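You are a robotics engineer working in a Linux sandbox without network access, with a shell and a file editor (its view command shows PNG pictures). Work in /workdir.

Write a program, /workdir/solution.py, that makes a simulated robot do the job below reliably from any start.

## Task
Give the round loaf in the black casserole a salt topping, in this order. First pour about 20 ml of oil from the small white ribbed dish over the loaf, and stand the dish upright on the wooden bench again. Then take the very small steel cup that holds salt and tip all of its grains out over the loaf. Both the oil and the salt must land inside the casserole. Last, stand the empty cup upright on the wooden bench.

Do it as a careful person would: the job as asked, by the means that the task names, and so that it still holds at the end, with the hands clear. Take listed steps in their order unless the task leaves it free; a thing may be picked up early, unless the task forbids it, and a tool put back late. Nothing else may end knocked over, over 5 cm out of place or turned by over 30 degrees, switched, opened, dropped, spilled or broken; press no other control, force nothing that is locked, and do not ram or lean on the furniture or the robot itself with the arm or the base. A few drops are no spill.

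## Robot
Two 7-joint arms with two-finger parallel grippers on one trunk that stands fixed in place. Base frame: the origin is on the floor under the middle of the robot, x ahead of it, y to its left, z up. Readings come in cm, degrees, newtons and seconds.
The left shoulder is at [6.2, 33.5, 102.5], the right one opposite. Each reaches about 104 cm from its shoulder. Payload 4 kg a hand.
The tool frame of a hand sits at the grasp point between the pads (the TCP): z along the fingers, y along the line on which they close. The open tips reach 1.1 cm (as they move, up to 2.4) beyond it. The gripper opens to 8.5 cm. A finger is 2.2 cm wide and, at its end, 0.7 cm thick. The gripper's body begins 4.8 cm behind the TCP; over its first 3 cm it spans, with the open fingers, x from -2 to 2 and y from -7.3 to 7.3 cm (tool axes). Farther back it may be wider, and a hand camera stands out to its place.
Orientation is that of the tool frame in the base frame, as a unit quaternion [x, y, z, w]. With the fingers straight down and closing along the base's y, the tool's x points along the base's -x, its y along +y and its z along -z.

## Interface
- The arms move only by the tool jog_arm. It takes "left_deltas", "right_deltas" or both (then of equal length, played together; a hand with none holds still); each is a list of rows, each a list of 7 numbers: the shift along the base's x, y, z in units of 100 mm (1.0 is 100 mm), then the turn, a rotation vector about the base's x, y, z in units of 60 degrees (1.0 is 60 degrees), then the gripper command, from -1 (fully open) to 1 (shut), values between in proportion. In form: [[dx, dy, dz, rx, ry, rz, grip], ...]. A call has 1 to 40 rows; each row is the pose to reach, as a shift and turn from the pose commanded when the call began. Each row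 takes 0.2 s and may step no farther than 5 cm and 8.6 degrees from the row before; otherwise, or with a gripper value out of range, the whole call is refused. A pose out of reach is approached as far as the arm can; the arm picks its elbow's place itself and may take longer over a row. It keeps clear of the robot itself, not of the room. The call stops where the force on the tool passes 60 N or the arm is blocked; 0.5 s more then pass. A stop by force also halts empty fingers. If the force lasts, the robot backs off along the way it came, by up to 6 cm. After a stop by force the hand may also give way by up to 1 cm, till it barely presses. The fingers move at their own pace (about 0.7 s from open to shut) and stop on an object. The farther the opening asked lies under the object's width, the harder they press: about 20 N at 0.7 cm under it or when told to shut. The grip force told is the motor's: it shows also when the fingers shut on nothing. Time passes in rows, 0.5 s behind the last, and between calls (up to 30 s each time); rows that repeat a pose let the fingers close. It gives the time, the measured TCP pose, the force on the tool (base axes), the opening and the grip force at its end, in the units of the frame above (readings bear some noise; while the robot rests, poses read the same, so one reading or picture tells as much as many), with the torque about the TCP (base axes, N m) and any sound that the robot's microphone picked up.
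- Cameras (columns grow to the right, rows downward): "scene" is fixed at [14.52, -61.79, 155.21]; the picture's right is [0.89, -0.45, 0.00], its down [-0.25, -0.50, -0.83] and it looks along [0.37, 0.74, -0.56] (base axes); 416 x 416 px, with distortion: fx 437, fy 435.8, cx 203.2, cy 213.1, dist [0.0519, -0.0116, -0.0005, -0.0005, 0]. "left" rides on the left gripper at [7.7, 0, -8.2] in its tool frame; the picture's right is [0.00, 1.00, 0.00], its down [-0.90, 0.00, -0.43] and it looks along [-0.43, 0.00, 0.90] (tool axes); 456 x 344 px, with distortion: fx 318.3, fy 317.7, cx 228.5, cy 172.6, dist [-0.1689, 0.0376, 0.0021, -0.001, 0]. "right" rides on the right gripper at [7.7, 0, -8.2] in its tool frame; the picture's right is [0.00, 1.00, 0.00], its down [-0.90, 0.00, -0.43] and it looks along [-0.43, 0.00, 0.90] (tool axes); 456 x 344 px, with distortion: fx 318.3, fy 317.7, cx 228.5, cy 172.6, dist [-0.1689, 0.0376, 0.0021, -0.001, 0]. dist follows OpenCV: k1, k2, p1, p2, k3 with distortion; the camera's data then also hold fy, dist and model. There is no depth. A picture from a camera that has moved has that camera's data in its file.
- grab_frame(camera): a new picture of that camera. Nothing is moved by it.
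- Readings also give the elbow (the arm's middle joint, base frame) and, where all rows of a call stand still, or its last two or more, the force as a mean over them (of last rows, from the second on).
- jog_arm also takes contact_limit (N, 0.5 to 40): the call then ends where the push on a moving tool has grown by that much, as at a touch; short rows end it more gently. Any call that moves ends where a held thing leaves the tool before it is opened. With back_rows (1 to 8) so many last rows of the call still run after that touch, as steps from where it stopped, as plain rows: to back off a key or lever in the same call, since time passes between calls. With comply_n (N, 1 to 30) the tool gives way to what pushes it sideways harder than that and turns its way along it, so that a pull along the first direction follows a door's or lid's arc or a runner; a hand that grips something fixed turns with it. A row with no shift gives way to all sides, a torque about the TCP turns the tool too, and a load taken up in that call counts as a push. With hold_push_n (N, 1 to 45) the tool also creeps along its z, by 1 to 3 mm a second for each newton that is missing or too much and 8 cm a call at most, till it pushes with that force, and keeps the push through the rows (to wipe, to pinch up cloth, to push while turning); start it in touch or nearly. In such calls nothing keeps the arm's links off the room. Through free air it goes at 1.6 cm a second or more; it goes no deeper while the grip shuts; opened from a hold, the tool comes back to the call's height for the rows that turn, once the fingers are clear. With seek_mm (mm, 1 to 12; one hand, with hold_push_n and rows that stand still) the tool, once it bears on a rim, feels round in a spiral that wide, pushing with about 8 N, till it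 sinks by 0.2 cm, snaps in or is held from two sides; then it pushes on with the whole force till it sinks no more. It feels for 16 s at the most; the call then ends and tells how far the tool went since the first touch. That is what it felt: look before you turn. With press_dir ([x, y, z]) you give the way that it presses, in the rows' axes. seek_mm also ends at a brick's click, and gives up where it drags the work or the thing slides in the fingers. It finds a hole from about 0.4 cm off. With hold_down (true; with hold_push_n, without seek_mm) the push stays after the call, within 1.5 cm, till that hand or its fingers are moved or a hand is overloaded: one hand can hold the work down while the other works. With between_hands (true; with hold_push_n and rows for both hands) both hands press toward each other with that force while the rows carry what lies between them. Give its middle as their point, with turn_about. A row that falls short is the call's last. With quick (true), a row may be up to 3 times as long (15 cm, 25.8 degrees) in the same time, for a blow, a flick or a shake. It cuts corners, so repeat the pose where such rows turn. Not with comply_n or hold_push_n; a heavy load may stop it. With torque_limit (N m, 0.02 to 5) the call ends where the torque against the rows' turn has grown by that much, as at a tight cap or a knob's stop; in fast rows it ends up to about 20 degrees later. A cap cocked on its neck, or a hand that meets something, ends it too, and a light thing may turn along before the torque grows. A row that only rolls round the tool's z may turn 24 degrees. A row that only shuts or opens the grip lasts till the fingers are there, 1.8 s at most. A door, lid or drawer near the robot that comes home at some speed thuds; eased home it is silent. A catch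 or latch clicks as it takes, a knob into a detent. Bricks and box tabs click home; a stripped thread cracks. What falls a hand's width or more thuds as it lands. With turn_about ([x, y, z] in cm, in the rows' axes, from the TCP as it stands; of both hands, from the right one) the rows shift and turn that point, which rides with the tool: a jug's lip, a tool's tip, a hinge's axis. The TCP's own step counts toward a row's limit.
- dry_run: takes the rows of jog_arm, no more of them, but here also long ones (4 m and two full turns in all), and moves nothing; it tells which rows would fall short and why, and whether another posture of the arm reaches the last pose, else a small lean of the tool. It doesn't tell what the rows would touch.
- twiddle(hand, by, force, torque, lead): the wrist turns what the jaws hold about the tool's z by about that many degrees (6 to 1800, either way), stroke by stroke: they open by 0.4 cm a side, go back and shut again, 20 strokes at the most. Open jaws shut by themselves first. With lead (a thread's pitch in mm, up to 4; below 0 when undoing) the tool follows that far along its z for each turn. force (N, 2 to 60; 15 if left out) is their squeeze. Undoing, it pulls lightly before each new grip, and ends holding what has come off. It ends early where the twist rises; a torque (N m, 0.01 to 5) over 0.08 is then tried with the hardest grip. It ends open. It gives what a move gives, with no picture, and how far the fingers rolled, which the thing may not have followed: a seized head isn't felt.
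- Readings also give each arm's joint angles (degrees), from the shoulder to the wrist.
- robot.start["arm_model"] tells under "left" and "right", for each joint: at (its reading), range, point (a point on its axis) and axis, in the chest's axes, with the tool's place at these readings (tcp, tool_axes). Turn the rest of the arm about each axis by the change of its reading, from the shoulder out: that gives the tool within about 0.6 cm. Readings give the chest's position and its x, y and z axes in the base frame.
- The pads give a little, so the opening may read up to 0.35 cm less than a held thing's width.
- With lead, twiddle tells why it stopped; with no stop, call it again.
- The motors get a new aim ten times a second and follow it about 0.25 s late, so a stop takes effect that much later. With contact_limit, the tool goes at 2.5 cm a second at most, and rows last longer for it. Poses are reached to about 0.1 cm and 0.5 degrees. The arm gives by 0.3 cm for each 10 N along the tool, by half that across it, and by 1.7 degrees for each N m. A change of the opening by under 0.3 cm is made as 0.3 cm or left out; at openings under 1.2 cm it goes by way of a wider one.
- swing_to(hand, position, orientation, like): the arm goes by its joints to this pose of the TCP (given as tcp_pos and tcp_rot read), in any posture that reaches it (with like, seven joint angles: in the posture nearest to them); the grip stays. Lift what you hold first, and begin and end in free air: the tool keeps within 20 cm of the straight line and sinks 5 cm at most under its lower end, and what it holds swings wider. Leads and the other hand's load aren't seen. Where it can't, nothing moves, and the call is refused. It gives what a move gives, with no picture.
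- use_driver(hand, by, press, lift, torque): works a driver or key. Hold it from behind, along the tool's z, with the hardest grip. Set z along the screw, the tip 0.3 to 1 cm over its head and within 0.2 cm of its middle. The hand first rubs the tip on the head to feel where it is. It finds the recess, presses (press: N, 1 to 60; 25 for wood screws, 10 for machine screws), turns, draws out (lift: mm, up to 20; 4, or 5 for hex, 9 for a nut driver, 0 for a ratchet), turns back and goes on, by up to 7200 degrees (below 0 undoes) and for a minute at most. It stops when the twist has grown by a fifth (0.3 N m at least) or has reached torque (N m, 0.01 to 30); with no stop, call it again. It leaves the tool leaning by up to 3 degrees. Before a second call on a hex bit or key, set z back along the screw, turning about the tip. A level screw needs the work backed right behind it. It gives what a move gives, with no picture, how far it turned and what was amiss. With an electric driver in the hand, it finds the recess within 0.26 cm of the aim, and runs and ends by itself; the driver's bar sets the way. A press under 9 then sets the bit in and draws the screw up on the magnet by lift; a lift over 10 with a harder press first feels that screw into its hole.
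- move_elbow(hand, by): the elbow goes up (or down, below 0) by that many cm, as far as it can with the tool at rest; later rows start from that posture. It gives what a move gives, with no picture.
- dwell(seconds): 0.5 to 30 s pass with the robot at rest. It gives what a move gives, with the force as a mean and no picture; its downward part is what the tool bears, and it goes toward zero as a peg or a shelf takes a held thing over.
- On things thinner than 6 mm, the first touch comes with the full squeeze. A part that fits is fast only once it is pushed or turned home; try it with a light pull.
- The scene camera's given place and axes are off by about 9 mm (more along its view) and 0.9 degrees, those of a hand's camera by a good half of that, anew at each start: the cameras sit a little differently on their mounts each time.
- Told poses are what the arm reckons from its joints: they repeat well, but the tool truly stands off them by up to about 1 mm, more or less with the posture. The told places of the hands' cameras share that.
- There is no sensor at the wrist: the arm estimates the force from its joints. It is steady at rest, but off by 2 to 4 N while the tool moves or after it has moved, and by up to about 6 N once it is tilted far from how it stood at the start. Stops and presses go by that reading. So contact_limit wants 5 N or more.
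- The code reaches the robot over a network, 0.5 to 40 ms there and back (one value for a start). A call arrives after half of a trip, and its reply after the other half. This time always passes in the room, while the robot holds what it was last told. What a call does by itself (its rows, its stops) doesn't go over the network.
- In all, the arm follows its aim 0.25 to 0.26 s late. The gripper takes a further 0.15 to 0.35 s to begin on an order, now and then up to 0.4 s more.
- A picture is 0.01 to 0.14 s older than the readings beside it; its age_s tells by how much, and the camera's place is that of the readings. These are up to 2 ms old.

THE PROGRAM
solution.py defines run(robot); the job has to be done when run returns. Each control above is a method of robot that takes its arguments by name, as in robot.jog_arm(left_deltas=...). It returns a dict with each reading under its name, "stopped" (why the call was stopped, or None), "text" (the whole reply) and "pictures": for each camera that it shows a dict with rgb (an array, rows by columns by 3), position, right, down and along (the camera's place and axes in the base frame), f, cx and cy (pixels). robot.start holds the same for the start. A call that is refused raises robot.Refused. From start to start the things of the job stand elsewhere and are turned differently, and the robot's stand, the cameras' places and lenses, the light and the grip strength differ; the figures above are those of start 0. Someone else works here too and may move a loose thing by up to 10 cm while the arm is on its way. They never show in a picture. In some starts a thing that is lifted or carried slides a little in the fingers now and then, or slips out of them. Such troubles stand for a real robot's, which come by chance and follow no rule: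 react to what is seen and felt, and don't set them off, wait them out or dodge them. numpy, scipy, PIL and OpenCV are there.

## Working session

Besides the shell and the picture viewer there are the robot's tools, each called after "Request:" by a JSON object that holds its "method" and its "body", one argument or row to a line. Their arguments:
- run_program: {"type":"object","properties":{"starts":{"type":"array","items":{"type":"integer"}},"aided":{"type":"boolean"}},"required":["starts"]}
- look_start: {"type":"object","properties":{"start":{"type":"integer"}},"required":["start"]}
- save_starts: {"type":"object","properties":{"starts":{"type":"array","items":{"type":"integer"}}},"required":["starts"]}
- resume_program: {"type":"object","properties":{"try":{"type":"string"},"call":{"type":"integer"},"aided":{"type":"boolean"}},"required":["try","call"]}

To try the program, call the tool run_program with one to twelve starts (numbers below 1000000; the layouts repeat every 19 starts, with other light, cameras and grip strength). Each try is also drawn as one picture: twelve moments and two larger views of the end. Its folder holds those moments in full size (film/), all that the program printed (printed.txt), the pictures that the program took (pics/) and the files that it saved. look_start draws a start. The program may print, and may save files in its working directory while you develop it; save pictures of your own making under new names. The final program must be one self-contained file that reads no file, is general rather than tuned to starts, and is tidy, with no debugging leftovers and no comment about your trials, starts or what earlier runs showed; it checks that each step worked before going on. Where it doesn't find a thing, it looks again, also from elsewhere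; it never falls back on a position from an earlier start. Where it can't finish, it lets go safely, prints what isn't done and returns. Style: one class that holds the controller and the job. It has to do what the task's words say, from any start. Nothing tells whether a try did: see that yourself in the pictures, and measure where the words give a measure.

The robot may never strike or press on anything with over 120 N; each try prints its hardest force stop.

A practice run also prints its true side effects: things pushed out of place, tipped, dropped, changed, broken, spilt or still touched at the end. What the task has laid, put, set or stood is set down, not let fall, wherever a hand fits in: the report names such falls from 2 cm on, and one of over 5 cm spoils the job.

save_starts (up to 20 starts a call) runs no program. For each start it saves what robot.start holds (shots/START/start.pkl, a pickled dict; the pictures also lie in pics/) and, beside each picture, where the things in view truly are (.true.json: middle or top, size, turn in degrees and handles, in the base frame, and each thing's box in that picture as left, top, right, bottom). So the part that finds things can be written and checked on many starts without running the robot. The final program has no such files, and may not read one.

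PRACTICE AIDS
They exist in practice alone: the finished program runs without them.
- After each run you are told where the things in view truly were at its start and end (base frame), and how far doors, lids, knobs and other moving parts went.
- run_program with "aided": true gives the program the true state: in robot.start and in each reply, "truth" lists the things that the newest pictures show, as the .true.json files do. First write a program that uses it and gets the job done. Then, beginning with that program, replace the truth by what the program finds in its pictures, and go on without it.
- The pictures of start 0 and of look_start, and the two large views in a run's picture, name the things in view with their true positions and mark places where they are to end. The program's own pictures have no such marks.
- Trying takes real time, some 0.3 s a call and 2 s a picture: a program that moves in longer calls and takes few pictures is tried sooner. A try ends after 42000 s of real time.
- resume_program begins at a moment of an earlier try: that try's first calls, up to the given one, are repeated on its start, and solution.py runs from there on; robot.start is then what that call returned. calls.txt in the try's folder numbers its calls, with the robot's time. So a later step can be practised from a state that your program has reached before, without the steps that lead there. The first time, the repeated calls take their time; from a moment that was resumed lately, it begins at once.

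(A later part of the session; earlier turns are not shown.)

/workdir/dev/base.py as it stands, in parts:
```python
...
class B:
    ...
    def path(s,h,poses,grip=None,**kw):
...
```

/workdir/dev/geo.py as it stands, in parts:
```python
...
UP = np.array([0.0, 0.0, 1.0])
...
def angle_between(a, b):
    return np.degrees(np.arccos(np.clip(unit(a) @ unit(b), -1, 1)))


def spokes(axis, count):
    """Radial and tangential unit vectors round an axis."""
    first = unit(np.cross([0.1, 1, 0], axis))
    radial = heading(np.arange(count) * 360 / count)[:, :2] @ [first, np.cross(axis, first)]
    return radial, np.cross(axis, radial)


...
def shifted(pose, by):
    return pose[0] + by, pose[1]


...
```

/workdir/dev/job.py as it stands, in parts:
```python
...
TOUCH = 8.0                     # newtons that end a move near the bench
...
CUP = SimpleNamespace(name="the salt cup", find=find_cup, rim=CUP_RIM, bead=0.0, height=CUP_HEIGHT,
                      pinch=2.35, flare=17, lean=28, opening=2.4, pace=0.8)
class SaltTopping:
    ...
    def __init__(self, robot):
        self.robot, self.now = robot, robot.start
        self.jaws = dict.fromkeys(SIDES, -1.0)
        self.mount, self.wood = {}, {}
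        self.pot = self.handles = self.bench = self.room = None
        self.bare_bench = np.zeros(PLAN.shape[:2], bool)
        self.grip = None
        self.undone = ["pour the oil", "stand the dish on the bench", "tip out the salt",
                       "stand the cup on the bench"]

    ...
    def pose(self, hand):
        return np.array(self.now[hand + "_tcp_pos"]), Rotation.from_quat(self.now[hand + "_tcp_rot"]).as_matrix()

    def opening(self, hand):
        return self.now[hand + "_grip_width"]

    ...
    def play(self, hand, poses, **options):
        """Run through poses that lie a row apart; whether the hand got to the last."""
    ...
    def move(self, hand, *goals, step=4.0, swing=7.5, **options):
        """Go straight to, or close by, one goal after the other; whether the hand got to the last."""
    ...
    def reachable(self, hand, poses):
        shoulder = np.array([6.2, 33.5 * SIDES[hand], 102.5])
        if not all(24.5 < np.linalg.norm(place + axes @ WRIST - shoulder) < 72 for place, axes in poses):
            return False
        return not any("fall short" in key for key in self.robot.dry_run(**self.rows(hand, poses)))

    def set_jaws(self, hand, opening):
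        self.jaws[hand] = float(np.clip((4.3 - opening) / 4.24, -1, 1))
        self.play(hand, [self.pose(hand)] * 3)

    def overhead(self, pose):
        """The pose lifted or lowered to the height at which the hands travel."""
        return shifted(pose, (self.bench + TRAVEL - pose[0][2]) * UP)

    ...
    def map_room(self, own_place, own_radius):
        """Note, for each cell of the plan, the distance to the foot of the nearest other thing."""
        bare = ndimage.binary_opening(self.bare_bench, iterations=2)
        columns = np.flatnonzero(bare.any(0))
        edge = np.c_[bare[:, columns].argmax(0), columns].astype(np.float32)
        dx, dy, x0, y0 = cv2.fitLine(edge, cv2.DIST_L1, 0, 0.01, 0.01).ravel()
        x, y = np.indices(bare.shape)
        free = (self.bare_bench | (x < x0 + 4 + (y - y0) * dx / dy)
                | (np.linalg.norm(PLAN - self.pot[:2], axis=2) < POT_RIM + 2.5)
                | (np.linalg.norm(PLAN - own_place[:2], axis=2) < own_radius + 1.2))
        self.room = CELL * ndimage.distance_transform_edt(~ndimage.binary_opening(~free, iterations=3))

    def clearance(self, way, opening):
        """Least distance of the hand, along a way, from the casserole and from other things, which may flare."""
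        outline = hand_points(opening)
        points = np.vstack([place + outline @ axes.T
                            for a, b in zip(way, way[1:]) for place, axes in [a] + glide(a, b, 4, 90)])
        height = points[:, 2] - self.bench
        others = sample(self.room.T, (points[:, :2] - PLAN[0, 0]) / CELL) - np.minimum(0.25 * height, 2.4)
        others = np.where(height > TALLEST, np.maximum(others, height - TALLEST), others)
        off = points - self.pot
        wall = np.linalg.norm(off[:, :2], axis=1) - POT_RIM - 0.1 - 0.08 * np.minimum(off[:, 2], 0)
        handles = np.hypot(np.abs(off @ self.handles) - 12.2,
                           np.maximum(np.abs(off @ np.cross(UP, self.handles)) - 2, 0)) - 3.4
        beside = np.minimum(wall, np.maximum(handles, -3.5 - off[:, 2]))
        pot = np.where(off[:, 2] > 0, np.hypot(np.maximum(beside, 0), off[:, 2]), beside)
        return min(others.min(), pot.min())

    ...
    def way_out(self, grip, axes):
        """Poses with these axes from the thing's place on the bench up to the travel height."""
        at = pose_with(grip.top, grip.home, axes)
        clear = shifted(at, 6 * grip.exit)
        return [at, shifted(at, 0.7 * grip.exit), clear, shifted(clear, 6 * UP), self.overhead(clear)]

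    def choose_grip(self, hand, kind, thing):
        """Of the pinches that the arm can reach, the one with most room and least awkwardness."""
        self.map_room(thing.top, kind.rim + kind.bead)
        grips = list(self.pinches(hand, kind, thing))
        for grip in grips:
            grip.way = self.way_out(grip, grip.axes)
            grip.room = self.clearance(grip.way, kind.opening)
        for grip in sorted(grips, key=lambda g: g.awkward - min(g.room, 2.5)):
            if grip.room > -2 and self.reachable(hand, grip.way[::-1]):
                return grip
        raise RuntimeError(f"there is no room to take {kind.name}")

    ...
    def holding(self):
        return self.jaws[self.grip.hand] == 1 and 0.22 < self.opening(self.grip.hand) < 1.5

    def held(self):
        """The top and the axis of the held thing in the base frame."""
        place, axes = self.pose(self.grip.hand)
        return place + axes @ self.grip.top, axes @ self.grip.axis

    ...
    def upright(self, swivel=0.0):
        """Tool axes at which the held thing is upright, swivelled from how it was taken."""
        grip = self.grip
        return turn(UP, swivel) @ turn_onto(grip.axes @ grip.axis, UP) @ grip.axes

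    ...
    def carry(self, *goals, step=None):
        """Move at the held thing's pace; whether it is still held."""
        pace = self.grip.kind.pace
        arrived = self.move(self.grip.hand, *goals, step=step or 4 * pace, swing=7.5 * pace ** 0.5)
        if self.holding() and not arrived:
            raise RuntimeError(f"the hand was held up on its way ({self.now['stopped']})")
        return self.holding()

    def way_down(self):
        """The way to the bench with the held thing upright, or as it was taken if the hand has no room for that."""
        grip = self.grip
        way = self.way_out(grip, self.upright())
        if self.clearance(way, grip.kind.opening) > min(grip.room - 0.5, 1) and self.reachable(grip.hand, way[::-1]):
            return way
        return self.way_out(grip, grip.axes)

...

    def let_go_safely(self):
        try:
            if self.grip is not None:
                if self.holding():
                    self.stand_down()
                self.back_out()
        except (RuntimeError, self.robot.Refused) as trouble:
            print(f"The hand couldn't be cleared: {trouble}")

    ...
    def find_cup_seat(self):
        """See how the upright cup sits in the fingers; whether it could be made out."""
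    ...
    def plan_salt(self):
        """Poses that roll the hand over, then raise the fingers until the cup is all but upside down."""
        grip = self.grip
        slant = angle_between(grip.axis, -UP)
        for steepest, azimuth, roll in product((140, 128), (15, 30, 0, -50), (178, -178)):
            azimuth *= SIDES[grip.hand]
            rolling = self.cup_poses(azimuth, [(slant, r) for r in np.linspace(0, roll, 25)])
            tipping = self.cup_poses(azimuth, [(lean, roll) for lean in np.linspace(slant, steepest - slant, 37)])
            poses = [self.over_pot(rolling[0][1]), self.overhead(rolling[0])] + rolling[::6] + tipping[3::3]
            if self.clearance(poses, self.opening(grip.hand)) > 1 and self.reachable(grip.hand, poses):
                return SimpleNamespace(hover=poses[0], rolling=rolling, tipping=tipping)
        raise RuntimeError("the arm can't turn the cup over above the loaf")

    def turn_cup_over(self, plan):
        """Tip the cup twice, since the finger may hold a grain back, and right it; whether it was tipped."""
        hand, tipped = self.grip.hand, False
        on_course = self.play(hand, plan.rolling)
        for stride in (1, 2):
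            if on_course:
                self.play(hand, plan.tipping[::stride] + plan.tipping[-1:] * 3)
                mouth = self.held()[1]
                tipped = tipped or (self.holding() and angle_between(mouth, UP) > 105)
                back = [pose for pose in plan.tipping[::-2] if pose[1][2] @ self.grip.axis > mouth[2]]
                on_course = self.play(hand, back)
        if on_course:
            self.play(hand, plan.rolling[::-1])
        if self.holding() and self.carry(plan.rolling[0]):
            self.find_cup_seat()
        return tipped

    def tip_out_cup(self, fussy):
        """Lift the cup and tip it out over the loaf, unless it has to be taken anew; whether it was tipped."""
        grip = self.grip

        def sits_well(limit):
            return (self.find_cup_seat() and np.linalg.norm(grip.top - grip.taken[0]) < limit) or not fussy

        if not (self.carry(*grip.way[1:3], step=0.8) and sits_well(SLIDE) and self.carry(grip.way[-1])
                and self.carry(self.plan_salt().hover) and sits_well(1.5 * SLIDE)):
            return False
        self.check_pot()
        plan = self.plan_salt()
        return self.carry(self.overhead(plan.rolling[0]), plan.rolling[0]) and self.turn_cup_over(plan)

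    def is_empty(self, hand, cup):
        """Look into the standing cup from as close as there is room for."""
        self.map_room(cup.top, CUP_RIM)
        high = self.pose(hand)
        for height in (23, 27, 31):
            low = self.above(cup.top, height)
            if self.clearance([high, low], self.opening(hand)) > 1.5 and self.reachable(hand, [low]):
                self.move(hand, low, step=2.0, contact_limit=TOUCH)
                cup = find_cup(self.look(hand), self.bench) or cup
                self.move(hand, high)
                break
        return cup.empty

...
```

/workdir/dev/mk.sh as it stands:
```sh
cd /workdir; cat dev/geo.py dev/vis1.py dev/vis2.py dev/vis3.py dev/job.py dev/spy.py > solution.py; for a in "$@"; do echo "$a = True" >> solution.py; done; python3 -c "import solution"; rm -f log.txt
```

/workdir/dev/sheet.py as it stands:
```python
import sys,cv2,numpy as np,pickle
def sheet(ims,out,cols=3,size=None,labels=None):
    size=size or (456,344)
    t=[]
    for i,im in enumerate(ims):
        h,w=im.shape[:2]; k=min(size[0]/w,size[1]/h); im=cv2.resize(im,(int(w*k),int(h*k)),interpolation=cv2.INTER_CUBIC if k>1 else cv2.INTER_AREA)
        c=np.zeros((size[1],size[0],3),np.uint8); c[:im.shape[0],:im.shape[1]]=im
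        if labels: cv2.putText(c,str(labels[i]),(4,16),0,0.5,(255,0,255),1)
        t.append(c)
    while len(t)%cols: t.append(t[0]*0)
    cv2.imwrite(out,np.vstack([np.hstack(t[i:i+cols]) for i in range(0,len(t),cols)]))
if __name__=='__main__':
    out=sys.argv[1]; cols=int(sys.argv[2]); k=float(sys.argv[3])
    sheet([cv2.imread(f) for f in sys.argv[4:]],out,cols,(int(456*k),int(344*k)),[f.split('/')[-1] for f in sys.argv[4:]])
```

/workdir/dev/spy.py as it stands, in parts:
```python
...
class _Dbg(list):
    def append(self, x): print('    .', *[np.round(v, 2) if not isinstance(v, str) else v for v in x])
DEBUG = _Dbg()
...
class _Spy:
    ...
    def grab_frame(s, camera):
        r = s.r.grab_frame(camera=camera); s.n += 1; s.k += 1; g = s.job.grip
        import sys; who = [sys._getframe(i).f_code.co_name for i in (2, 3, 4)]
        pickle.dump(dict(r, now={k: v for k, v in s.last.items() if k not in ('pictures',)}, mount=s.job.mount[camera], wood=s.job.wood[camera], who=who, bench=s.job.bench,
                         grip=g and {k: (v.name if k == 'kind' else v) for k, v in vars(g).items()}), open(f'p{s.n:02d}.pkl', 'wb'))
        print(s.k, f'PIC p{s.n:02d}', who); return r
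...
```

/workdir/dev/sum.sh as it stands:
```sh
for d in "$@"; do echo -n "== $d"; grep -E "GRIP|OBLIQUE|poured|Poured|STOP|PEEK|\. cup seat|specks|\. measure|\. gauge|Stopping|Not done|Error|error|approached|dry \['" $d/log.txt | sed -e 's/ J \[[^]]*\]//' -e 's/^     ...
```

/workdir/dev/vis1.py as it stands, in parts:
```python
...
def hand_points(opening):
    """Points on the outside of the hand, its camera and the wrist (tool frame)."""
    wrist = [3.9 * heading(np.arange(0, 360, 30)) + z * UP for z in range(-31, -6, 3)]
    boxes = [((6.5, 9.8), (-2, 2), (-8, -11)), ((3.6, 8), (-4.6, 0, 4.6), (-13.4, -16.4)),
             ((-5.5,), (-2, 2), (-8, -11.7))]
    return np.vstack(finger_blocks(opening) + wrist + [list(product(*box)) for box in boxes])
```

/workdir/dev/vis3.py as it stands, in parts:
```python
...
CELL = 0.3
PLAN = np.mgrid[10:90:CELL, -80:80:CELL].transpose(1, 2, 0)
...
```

View /workdir/dev/v.png

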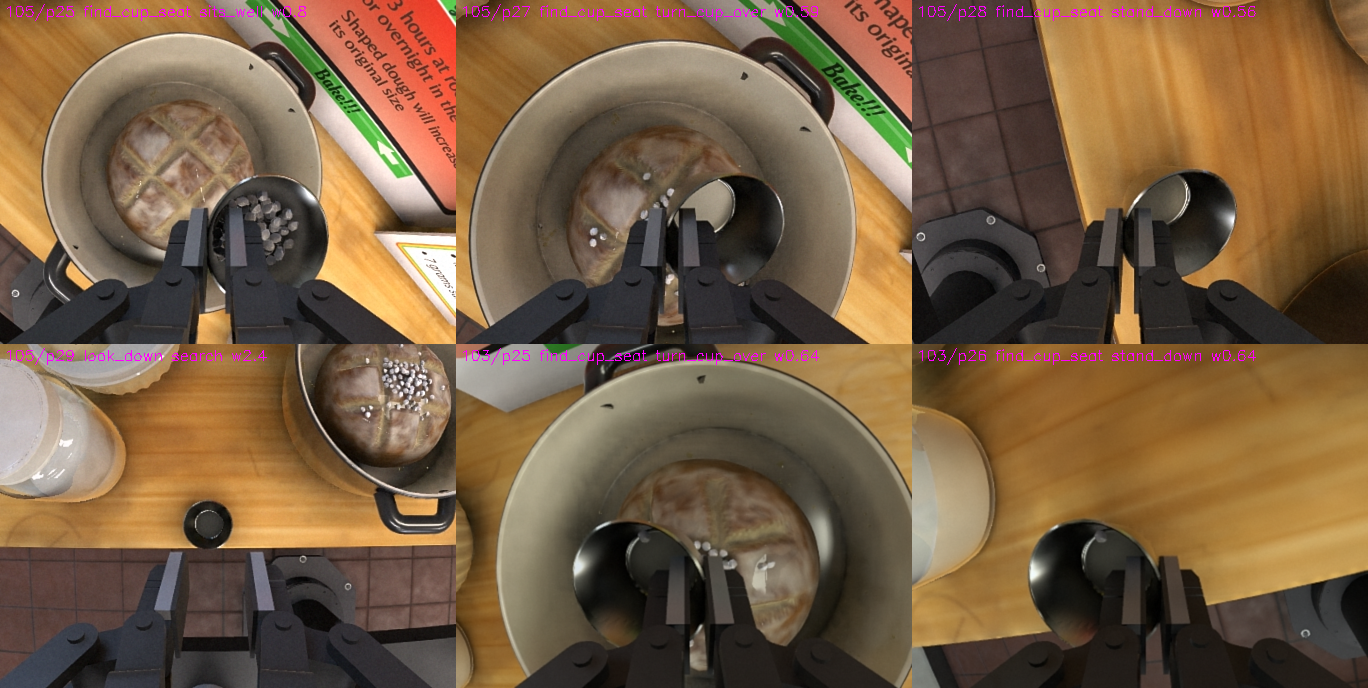

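```bash
cd /workdir && grep -n -E " l n=(40|22|18|25) " runs/029_start103/log.txt | cut -c1-120 | head -8
cat > solution.py <<'EOF'
def run(robot):
    robot.grab_frame(camera='left')
EOF
```

```text
107:87 t=160.3 l n=18 [39.58, 30.93, 112.02] w 8.51 J [ 40 -17  23 111  15  61 -21  -3  41 143]    
142:113 t=197.6 l n=25 [57.93, 9.25, 104.66] w 0.7 J [ 17  27 -29  81  39  65 136  24  28 140]    
143:114 t=206.1 l n=40 [56.06, 8.74, 114.95] w 0.67 J [ 58  44   5 118 115 103  42  22   9 133]    
144:115 t=210.3 l n=18 [57.98, 9.39, 104.63] w 0.67 J [ 21  26 -22  82  35  62 139  23  27 140]    
145:116 t=215.2 l n=22 [56.09, 8.78, 114.96] w 0.67 J [ 59  44   6 118 115 102  42  22   8 133]    
147:118 t=225.2 l n=25 [57.43, 5.02, 103.89] w 0.64 J [ 49  27  15  79  16  58 -29  19  19 140]    
210:166 t=292.9 l n=25 [58.09, 9.37, 104.73] w 0.77 J [ 21  26 -21  79  33  64 145  24  27 140]    
211:167 t=301.4 l n=40 [56.06, 8.79, 115.99] w 0.77 J [ 60  44   9 118 116 102  45  21   8 133]    
```

Request:
{"method": "resume_program", "body": {
  "try": "029_start103",
  "call": 114
}}

```text
start 103: the program ran to its end; ended at 206 s after 1 calls; force stops 0; side effects: lid cup tipped; lid cup is still touched; picture: runs/030_start103/film.png
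truly, at the start (base frame, cm): oil dish middle [47.8, -18.9, 89.3], turned -61.0 degrees; casserole middle [57.0, 7.0, 92.6], turned 0.0 degrees; timber bench top [63.0, -55.0, 87.0], turned -90.0 degrees; steel measuring cup middle [43.2, 30.5, 88.5], turned 85.0 degrees; jar lid middle [50.4, 42.0, 102.7], turned -90.0 degrees; sourdough loaf middle [56.9, 7.0, 91.0]; cream mug middle [61.0, 40.4, 102.5], turned 100.0 degrees; wide starter jar middle [50.4, 42.0, 95.2], turned -90.0 degrees; process poster board middle [79.7, 0.6, 123.0], turned -90.0 degrees
truly, at the end (base frame, cm): oil dish middle [47.9, -19.0, 89.3], turned -63.0 degrees; casserole middle [57.0, 7.0, 92.6], turned 0.0 degrees; timber bench top [63.0, -55.0, 87.0], turned -90.0 degrees; steel measuring cup middle [58.9, 7.7, 115.7], turned -63.0 degrees; sourdough loaf middle [56.9, 7.0, 91.0]; process poster board middle [79.7, 0.6, 123.0], turned -90.0 degrees; cream mug middle [61.0, 40.4, 102.5], turned 100.0 degrees; small ribbed bowl lid middle [63.6, 36.9, 96.9], turned -90.0 degrees; jar lid middle [50.4, 42.0, 102.7], turned -90.0 degrees; salt jar lid middle [56.7, -47.0, 94.7], turned -90.0 degrees; small ribbed bowl middle [63.6, 36.9, 92.2], turned -90.0 degrees; small sieve middle [50.7, -71.6, 106.5], turned -149.0 degrees; wide starter jar middle [50.4, 42.0, 95.2], turned -90.0 degrees; salt jar middle [56.7, -47.0, 91.1], turned -90.0 degrees; red box lid middle [62.5, -71.9, 109.5], turned -95.0 degrees; flour tub lid middle [57.6, -74.2, 104.7], turned -95.0 degrees
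```

Request:
{"method": "resume_program", "body": {
  "try": "029_start103",
  "call": 115
}}

```text
start 103: the program ran to its end; ended at 210 s after 1 calls; force stops 0; side effects: lid cup tipped; lid cup is still touched; picture: runs/031_start103/film.png
truly, at the start (base frame, cm): oil dish middle [47.8, -18.9, 89.3], turned -61.0 degrees; casserole middle [57.0, 7.0, 92.6], turned 0.0 degrees; timber bench top [63.0, -55.0, 87.0], turned -90.0 degrees; steel measuring cup middle [43.2, 30.5, 88.5], turned 85.0 degrees; jar lid middle [50.4, 42.0, 102.7], turned -90.0 degrees; sourdough loaf middle [56.9, 7.0, 91.0]; cream mug middle [61.0, 40.4, 102.5], turned 100.0 degrees; wide starter jar middle [50.4, 42.0, 95.2], turned -90.0 degrees; process poster board middle [79.7, 0.6, 123.0], turned -90.0 degrees
truly, at the end (base frame, cm): oil dish middle [47.9, -19.0, 89.3], turned -63.0 degrees; casserole middle [57.0, 7.0, 92.6], turned 0.0 degrees; timber bench top [63.0, -55.0, 87.0], turned -90.0 degrees; steel measuring cup middle [59.2, 7.8, 102.2], turned -80.0 degrees; sourdough loaf middle [56.9, 7.0, 91.0]; small ribbed bowl lid middle [63.6, 36.9, 96.9], turned -90.0 degrees; process poster board middle [79.7, 0.6, 123.0], turned -90.0 degrees; cream mug middle [61.0, 40.4, 102.5], turned 100.0 degrees; small ribbed bowl middle [63.6, 36.9, 92.2], turned -90.0 degrees; jar lid middle [50.4, 42.0, 102.7], turned -90.0 degrees; wide starter jar middle [50.4, 42.0, 95.2], turned -90.0 degrees; salt jar lid middle [56.7, -47.0, 94.7], turned -90.0 degrees; small sieve middle [50.7, -71.6, 106.5], turned -149.0 degrees; salt jar middle [56.7, -47.0, 91.1], turned -90.0 degrees; red box lid middle [62.5, -71.9, 109.5], turned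 -95.0 degrees; flour tub lid middle [57.6, -74.2, 104.7], turned -95.0 degrees
```

Request:
{"method": "resume_program", "body": {
  "try": "029_start103",
  "call": 116
}}

```text
start 103: the program ran to its end; ended at 215 s after 1 calls; force stops 0; side effects: lid cup tipped; lid cup is still touched; picture: runs/032_start103/film.png
truly, at the start (base frame, cm): oil dish middle [47.8, -18.9, 89.3], turned -61.0 degrees; casserole middle [57.0, 7.0, 92.6], turned 0.0 degrees; timber bench top [63.0, -55.0, 87.0], turned -90.0 degrees; steel measuring cup middle [43.2, 30.5, 88.5], turned 85.0 degrees; jar lid middle [50.4, 42.0, 102.7], turned -90.0 degrees; sourdough loaf middle [56.9, 7.0, 91.0]; cream mug middle [61.0, 40.4, 102.5], turned 100.0 degrees; wide starter jar middle [50.4, 42.0, 95.2], turned -90.0 degrees; process poster board middle [79.7, 0.6, 123.0], turned -90.0 degrees
truly, at the end (base frame, cm): oil dish middle [47.9, -19.0, 89.3], turned -63.0 degrees; casserole middle [57.0, 7.0, 92.6], turned 0.0 degrees; timber bench top [63.0, -55.0, 87.0], turned -90.0 degrees; steel measuring cup middle [59.1, 7.8, 115.7], turned -61.0 degrees; sourdough loaf middle [56.9, 7.0, 91.0]; process poster board middle [79.7, 0.6, 123.0], turned -90.0 degrees; cream mug middle [61.0, 40.4, 102.5], turned 100.0 degrees; small ribbed bowl lid middle [63.6, 36.9, 96.9], turned -90.0 degrees; jar lid middle [50.4, 42.0, 102.7], turned -90.0 degrees; salt jar lid middle [56.7, -47.0, 94.7], turned -90.0 degrees; small ribbed bowl middle [63.6, 36.9, 92.2], turned -90.0 degrees; small sieve middle [50.7, -71.6, 106.5], turned -149.0 degrees; wide starter jar middle [50.4, 42.0, 95.2], turned -90.0 degrees; salt jar middle [56.7, -47.0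, 91.1], turned -90.0 degrees; red box lid middle [62.5, -71.9, 109.5], turned -95.0 degrees; flour tub lid middle [57.6, -74.2, 104.7], turned -95.0 degrees
```

Request:
{"method": "resume_program", "body": {
  "try": "025_start104",
  "call": 138
}}

```text
start 104: the program ran to its end; ended at 228 s after 1 calls; force stops 0; side effects: lid cup is still touched; picture: runs/033_start104/film.png
truly, at the start (base frame, cm): oil dish middle [46.9, -30.5, 89.3], turned -110.0 degrees; casserole middle [57.0, 7.0, 92.6], turned 0.0 degrees; steel measuring cup middle [46.4, 26.0, 88.5], turned -11.0 degrees; jar lid middle [50.4, 42.0, 102.7], turned -90.0 degrees; sourdough loaf middle [56.9, 7.0, 91.0]; cream mug middle [61.0, 40.4, 102.5], turned 100.0 degrees; wide starter jar middle [50.4, 42.0, 95.2], turned -90.0 degrees; small ribbed bowl lid middle [63.6, 36.9, 96.9], turned -90.0 degrees; process poster board middle [79.7, 0.6, 123.0], turned -90.0 degrees
truly, at the end (base frame, cm): oil dish middle [47.3, -30.5, 89.3], turned -114.0 degrees; casserole middle [57.0, 7.0, 92.6], turned 0.0 degrees; steel measuring cup middle [58.2, 7.2, 102.9], turned -11.0 degrees; sourdough loaf middle [56.9, 7.0, 91.0]; process poster board middle [79.7, 0.6, 123.0], turned -90.0 degrees; small ribbed bowl lid middle [63.6, 36.9, 96.9], turned -90.0 degrees; cream mug middle [61.0, 40.4, 102.5], turned 100.0 degrees; small ribbed bowl middle [63.6, 36.9, 92.2], turned -90.0 degrees; salt jar lid middle [56.7, -47.0, 94.7], turned -90.0 degrees; jar lid middle [50.4, 42.0, 102.7], turned -90.0 degrees; wide starter jar middle [50.4, 42.0, 95.2], turned -90.0 degrees; salt jar middle [56.7, -47.0, 91.1], turned -90.0 degrees; recipe sign middle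 [76.6, -32.7, 104.0], turned -90.0 degrees; flour tub lid middle [57.6, -74.2, 104.7], turned -95.0 degrees
```

```bash
cd /workdir && grep -E " l n=(40|22|18|25) " runs/025_start104/log.txt | cut -c1-60; ls runs/03*/pics; python3 - <<'EOF'
import glob,cv2,sys
sys.path.insert(0,'dev')
from sheet import sheet
import numpy as np
fs=[sorted(glob.glob(d+'/pics/*left.png'))[-1] for d in sorted(glob.glob('runs/03*'))]
ims=[(255*(cv2.imread(f)[140:344,90:300]/255)**0.6).astype(np.uint8) for f in fs]
sheet(ims,'dev/v.png',2,(630,612),fs)
EOF
```

```text
84 t=157.3 l n=18 [42.66, 25.69, 113.15] w 8.51 J [ 48 -11  
139 t=233.5 l n=25 [57.82, 9.45, 105.84] w 0.73 J [ 22  25 -
140 t=242.1 l n=40 [55.96, 8.92, 116.47] w 0.68 J [ 60  43  
142 t=251.9 l n=25 [57.35, 5.02, 105.01] w 0.68 J [ 49  27  
199 t=334.1 l n=25 [57.81, 9.39, 105.92] w 0.77 J [ 28  24 -
200 t=342.6 l n=40 [55.9, 8.92, 116.24] w 0.77 J [ 67  43  1
203 t=354.4 l n=25 [57.33, 5.07, 105.03] w 0.77 J [ 56  28  
runs/030_start103/pics:
141_left.json
141_left.png

runs/031_start103/pics:
143_left.json
143_left.png

runs/032_start103/pics:
144_left.json
144_left.png

runs/033_start104/pics:
169_left.json
169_left.png
```

View /workdir/dev/v.png

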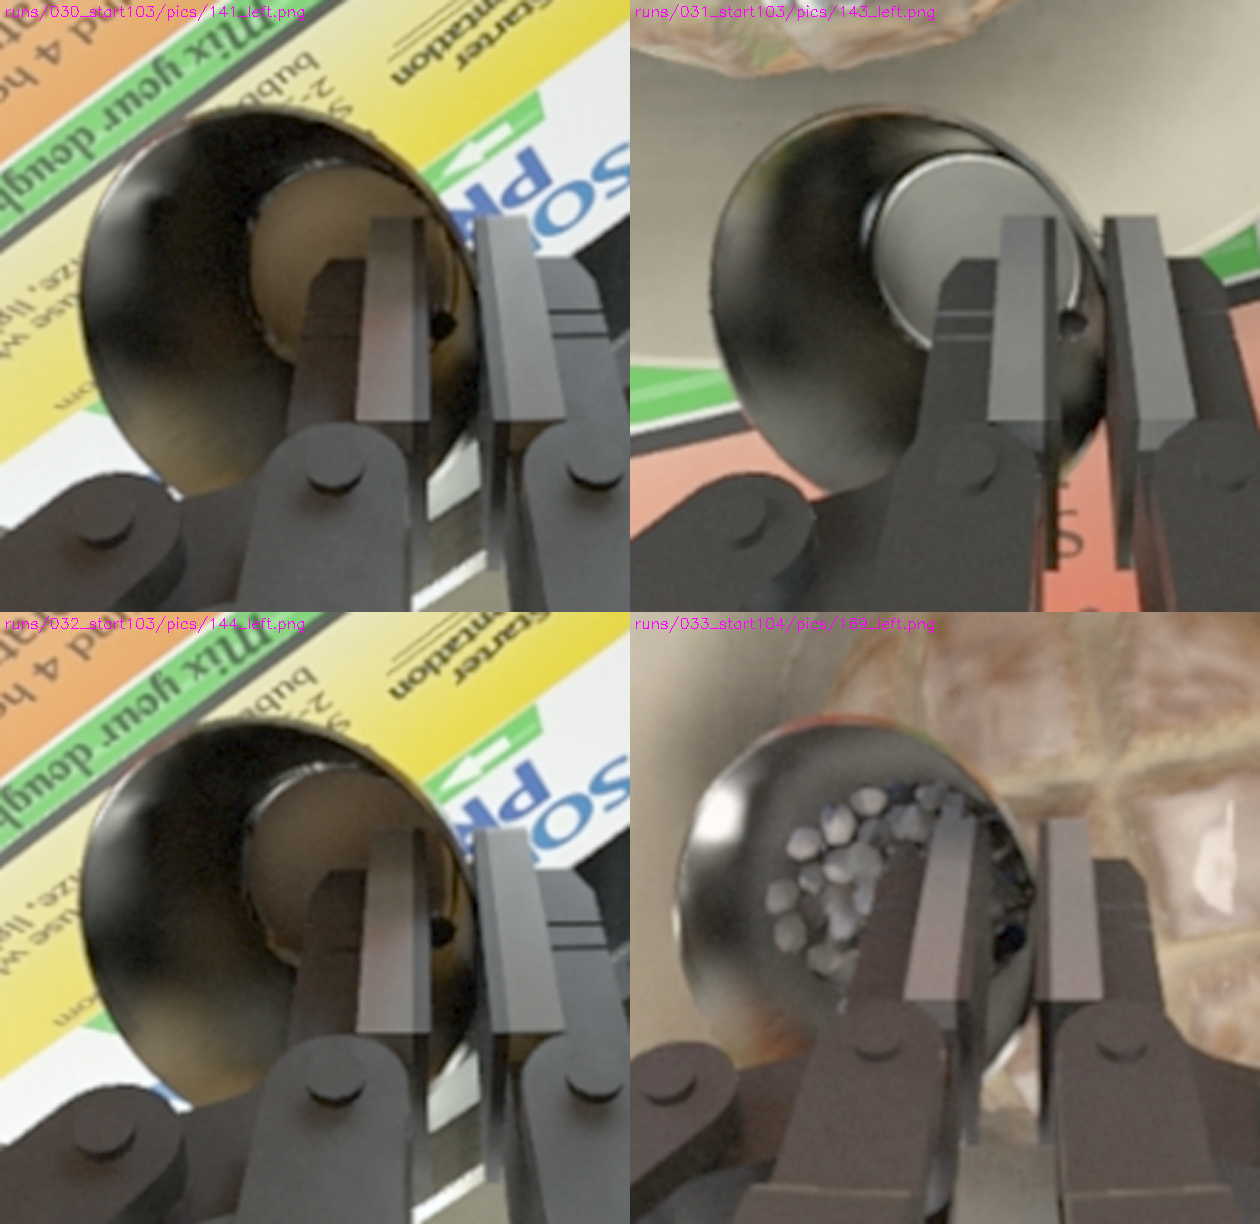

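```bash
cd /workdir && cat > dev/ed.py <<'EOF'
def sub(path, old, new):
    s=open(path).read(); assert s.count(old)==1,(path,old[:60],s.count(old)); open(path,'w').write(s.replace(old,new))
def between(path, a, b, new):
    s=open(path).read(); i=s.index(a); j=s.index(b,i); open(path,'w').write(s[:i]+new+s[j:])
J='dev/job.py'
EOF
cp dev/job.py dev/old/job_029.py && python3 - <<'EOF'
exec(open('dev/ed.py').read())
between(J,'    def turn_cup_over(','    def tip_out_cup','''    def turn_cup_over(self, plan):
        """Turn the cup over and back; whether it was tipped far enough for salt to run out."""
        hand, tipped = self.grip.hand, False
        if self.play(hand, plan.rolling):
            self.play(hand, plan.tipping + plan.tipping[-1:] * 3)
            mouth = self.held()[1]
            tipped = self.holding() and angle_between(mouth, UP) > 105
            back = [pose for pose in plan.tipping[::-2] if pose[1][2] @ self.grip.axis > mouth[2]]
            if self.play(hand, back) and self.play(hand, plan.rolling[::-1]):
                return tipped
        self.carry(self.overhead(self.pose(hand)), self.overhead(plan.rolling[12]), self.overhead(plan.rolling[0]))
        return tipped

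''')
between(J,'    def way_down(','    def let_go_safely','''    def keep_off_edge(self):
        """Move the held thing's place in from the bench's front edge, if it is close to that and there is room."""
        grip = self.grip
        rim = grip.top + grip.kind.rim * spokes(grip.axis, 12)[0]
        outline = np.r_[hand_points(grip.kind.opening), rim]
        wanted = min(self.front_edge + grip.kind.rim + 3 - grip.home[0], 3.5)
        for inward in (wanted, wanted / 2):
            way = [shifted(pose, [inward, 0, 0]) for pose in grip.way]
            if inward > 0.5 and self.clearance(way, outline) > 1.2 and self.reachable(grip.hand, way[::-1]):
                grip.home, grip.way = grip.home + [inward, 0, 0], way
                break
        DEBUG.append(('edge', self.front_edge, wanted, grip.home))

    def way_down(self):
        """The way to the bench with the held thing upright, or as it was taken if the hand has no room for that."""
        grip = self.grip
        way = self.way_out(grip, self.upright())
        room = self.clearance(way, hand_points(grip.kind.opening))
        if room > min(grip.room - 0.5, 0.5) and self.reachable(grip.hand, way[::-1]):
            return way
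        return self.way_out(grip, grip.axes)

    def stand_down(self):
        """Lower the held thing to its place on the bench and let go; whether it got there."""
        grip, here = self.grip, self.pose(self.grip.hand)
        if self.holding():
            self.keep_off_edge()
        way = self.way_down()
        if self.holding() and here[0][2] > way[2][0][2] + 2:
            self.carry(self.overhead(here), *way[:1:-1])
        for height, step in ((2, 0.5), (0, 0.25)):
            if self.holding() and grip.kind is CUP and self.find_cup_seat():
                way = self.way_down()
            lower = shifted(way[0], height * grip.exit)
            if not (self.holding() and self.move(grip.hand, lower, step=step, swing=3, contact_limit=TOUCH)):
                break
        stands = self.holding()
        self.set_jaws(grip.hand, grip.kind.opening)
        return stands

''')
sub(J,'''    def clearance(self, way, opening):
        """Least distance of the hand, along a way, from the casserole and from other things, which may flare."""
        outline = hand_points(opening)
''','''    def clearance(self, way, outline):
        """Least distance of tool-frame points, along a way, from the casserole and other things, which may flare."""
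''')
sub(J,'self.clearance(grip.way, kind.opening)','self.clearance(grip.way, hand_points(kind.opening))')
sub(J,'''            if self.clearance(poses, self.opening(grip.hand)) > 1 and''','''            if self.clearance(poses, hand_points(1)) > 1 and''')
sub(J,'self.clearance([high, low], self.opening(hand))','self.clearance([high, low], hand_points(self.opening(hand)))')
sub(J,'''        """Note, for each cell of the plan, the distance to the foot of the nearest other thing."""''','''        """Note the bench's front edge, and how far each cell of the plan is from the nearest other thing."""''')
sub(J,'''        x, y = np.indices(bare.shape)
''','''        self.front_edge = PLAN[0, 0, 0] + CELL * x0 + (own_place[1] - PLAN[0, 0, 1] - CELL * y0) * dx / dy
        x, y = np.indices(bare.shape)
''')
sub(J,'self.pot = self.handles = self.bench = self.room = None','self.pot = self.handles = self.bench = self.front_edge = self.room = None')
EOF
sed -i 's/|specks|/|specks|\\. edge|/' dev/sum.sh; grep -n "def back_out" -A9 dev/job.py
```

```text
296:    def back_out(self):
297-        """Take the empty hand up along the way it came."""
298-        grip, self.grip = self.grip, None
299-        height = self.pose(grip.hand)[0][2]
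300-        for pose in grip.way:
301-            if pose[0][2] > height + 1.5:
302-                self.move(grip.hand, pose, step=2.0)
303-
304-    def holding(self):
305-        return self.jaws[self.grip.hand] == 1 and 0.22 < self.opening(self.grip.hand) < 1.5
```

```bash
cd /workdir && python3 - <<'EOF'
exec(open('dev/ed.py').read())
sub(J,"self.carry(self.overhead(self.pose(hand)), self.overhead(plan.rolling[12]), self.overhead(plan.rolling[0]))","self.carry(self.overhead(plan.rolling[0]))")
EOF
sh dev/mk.sh OBLIQUE
```

```text
(no output)
```

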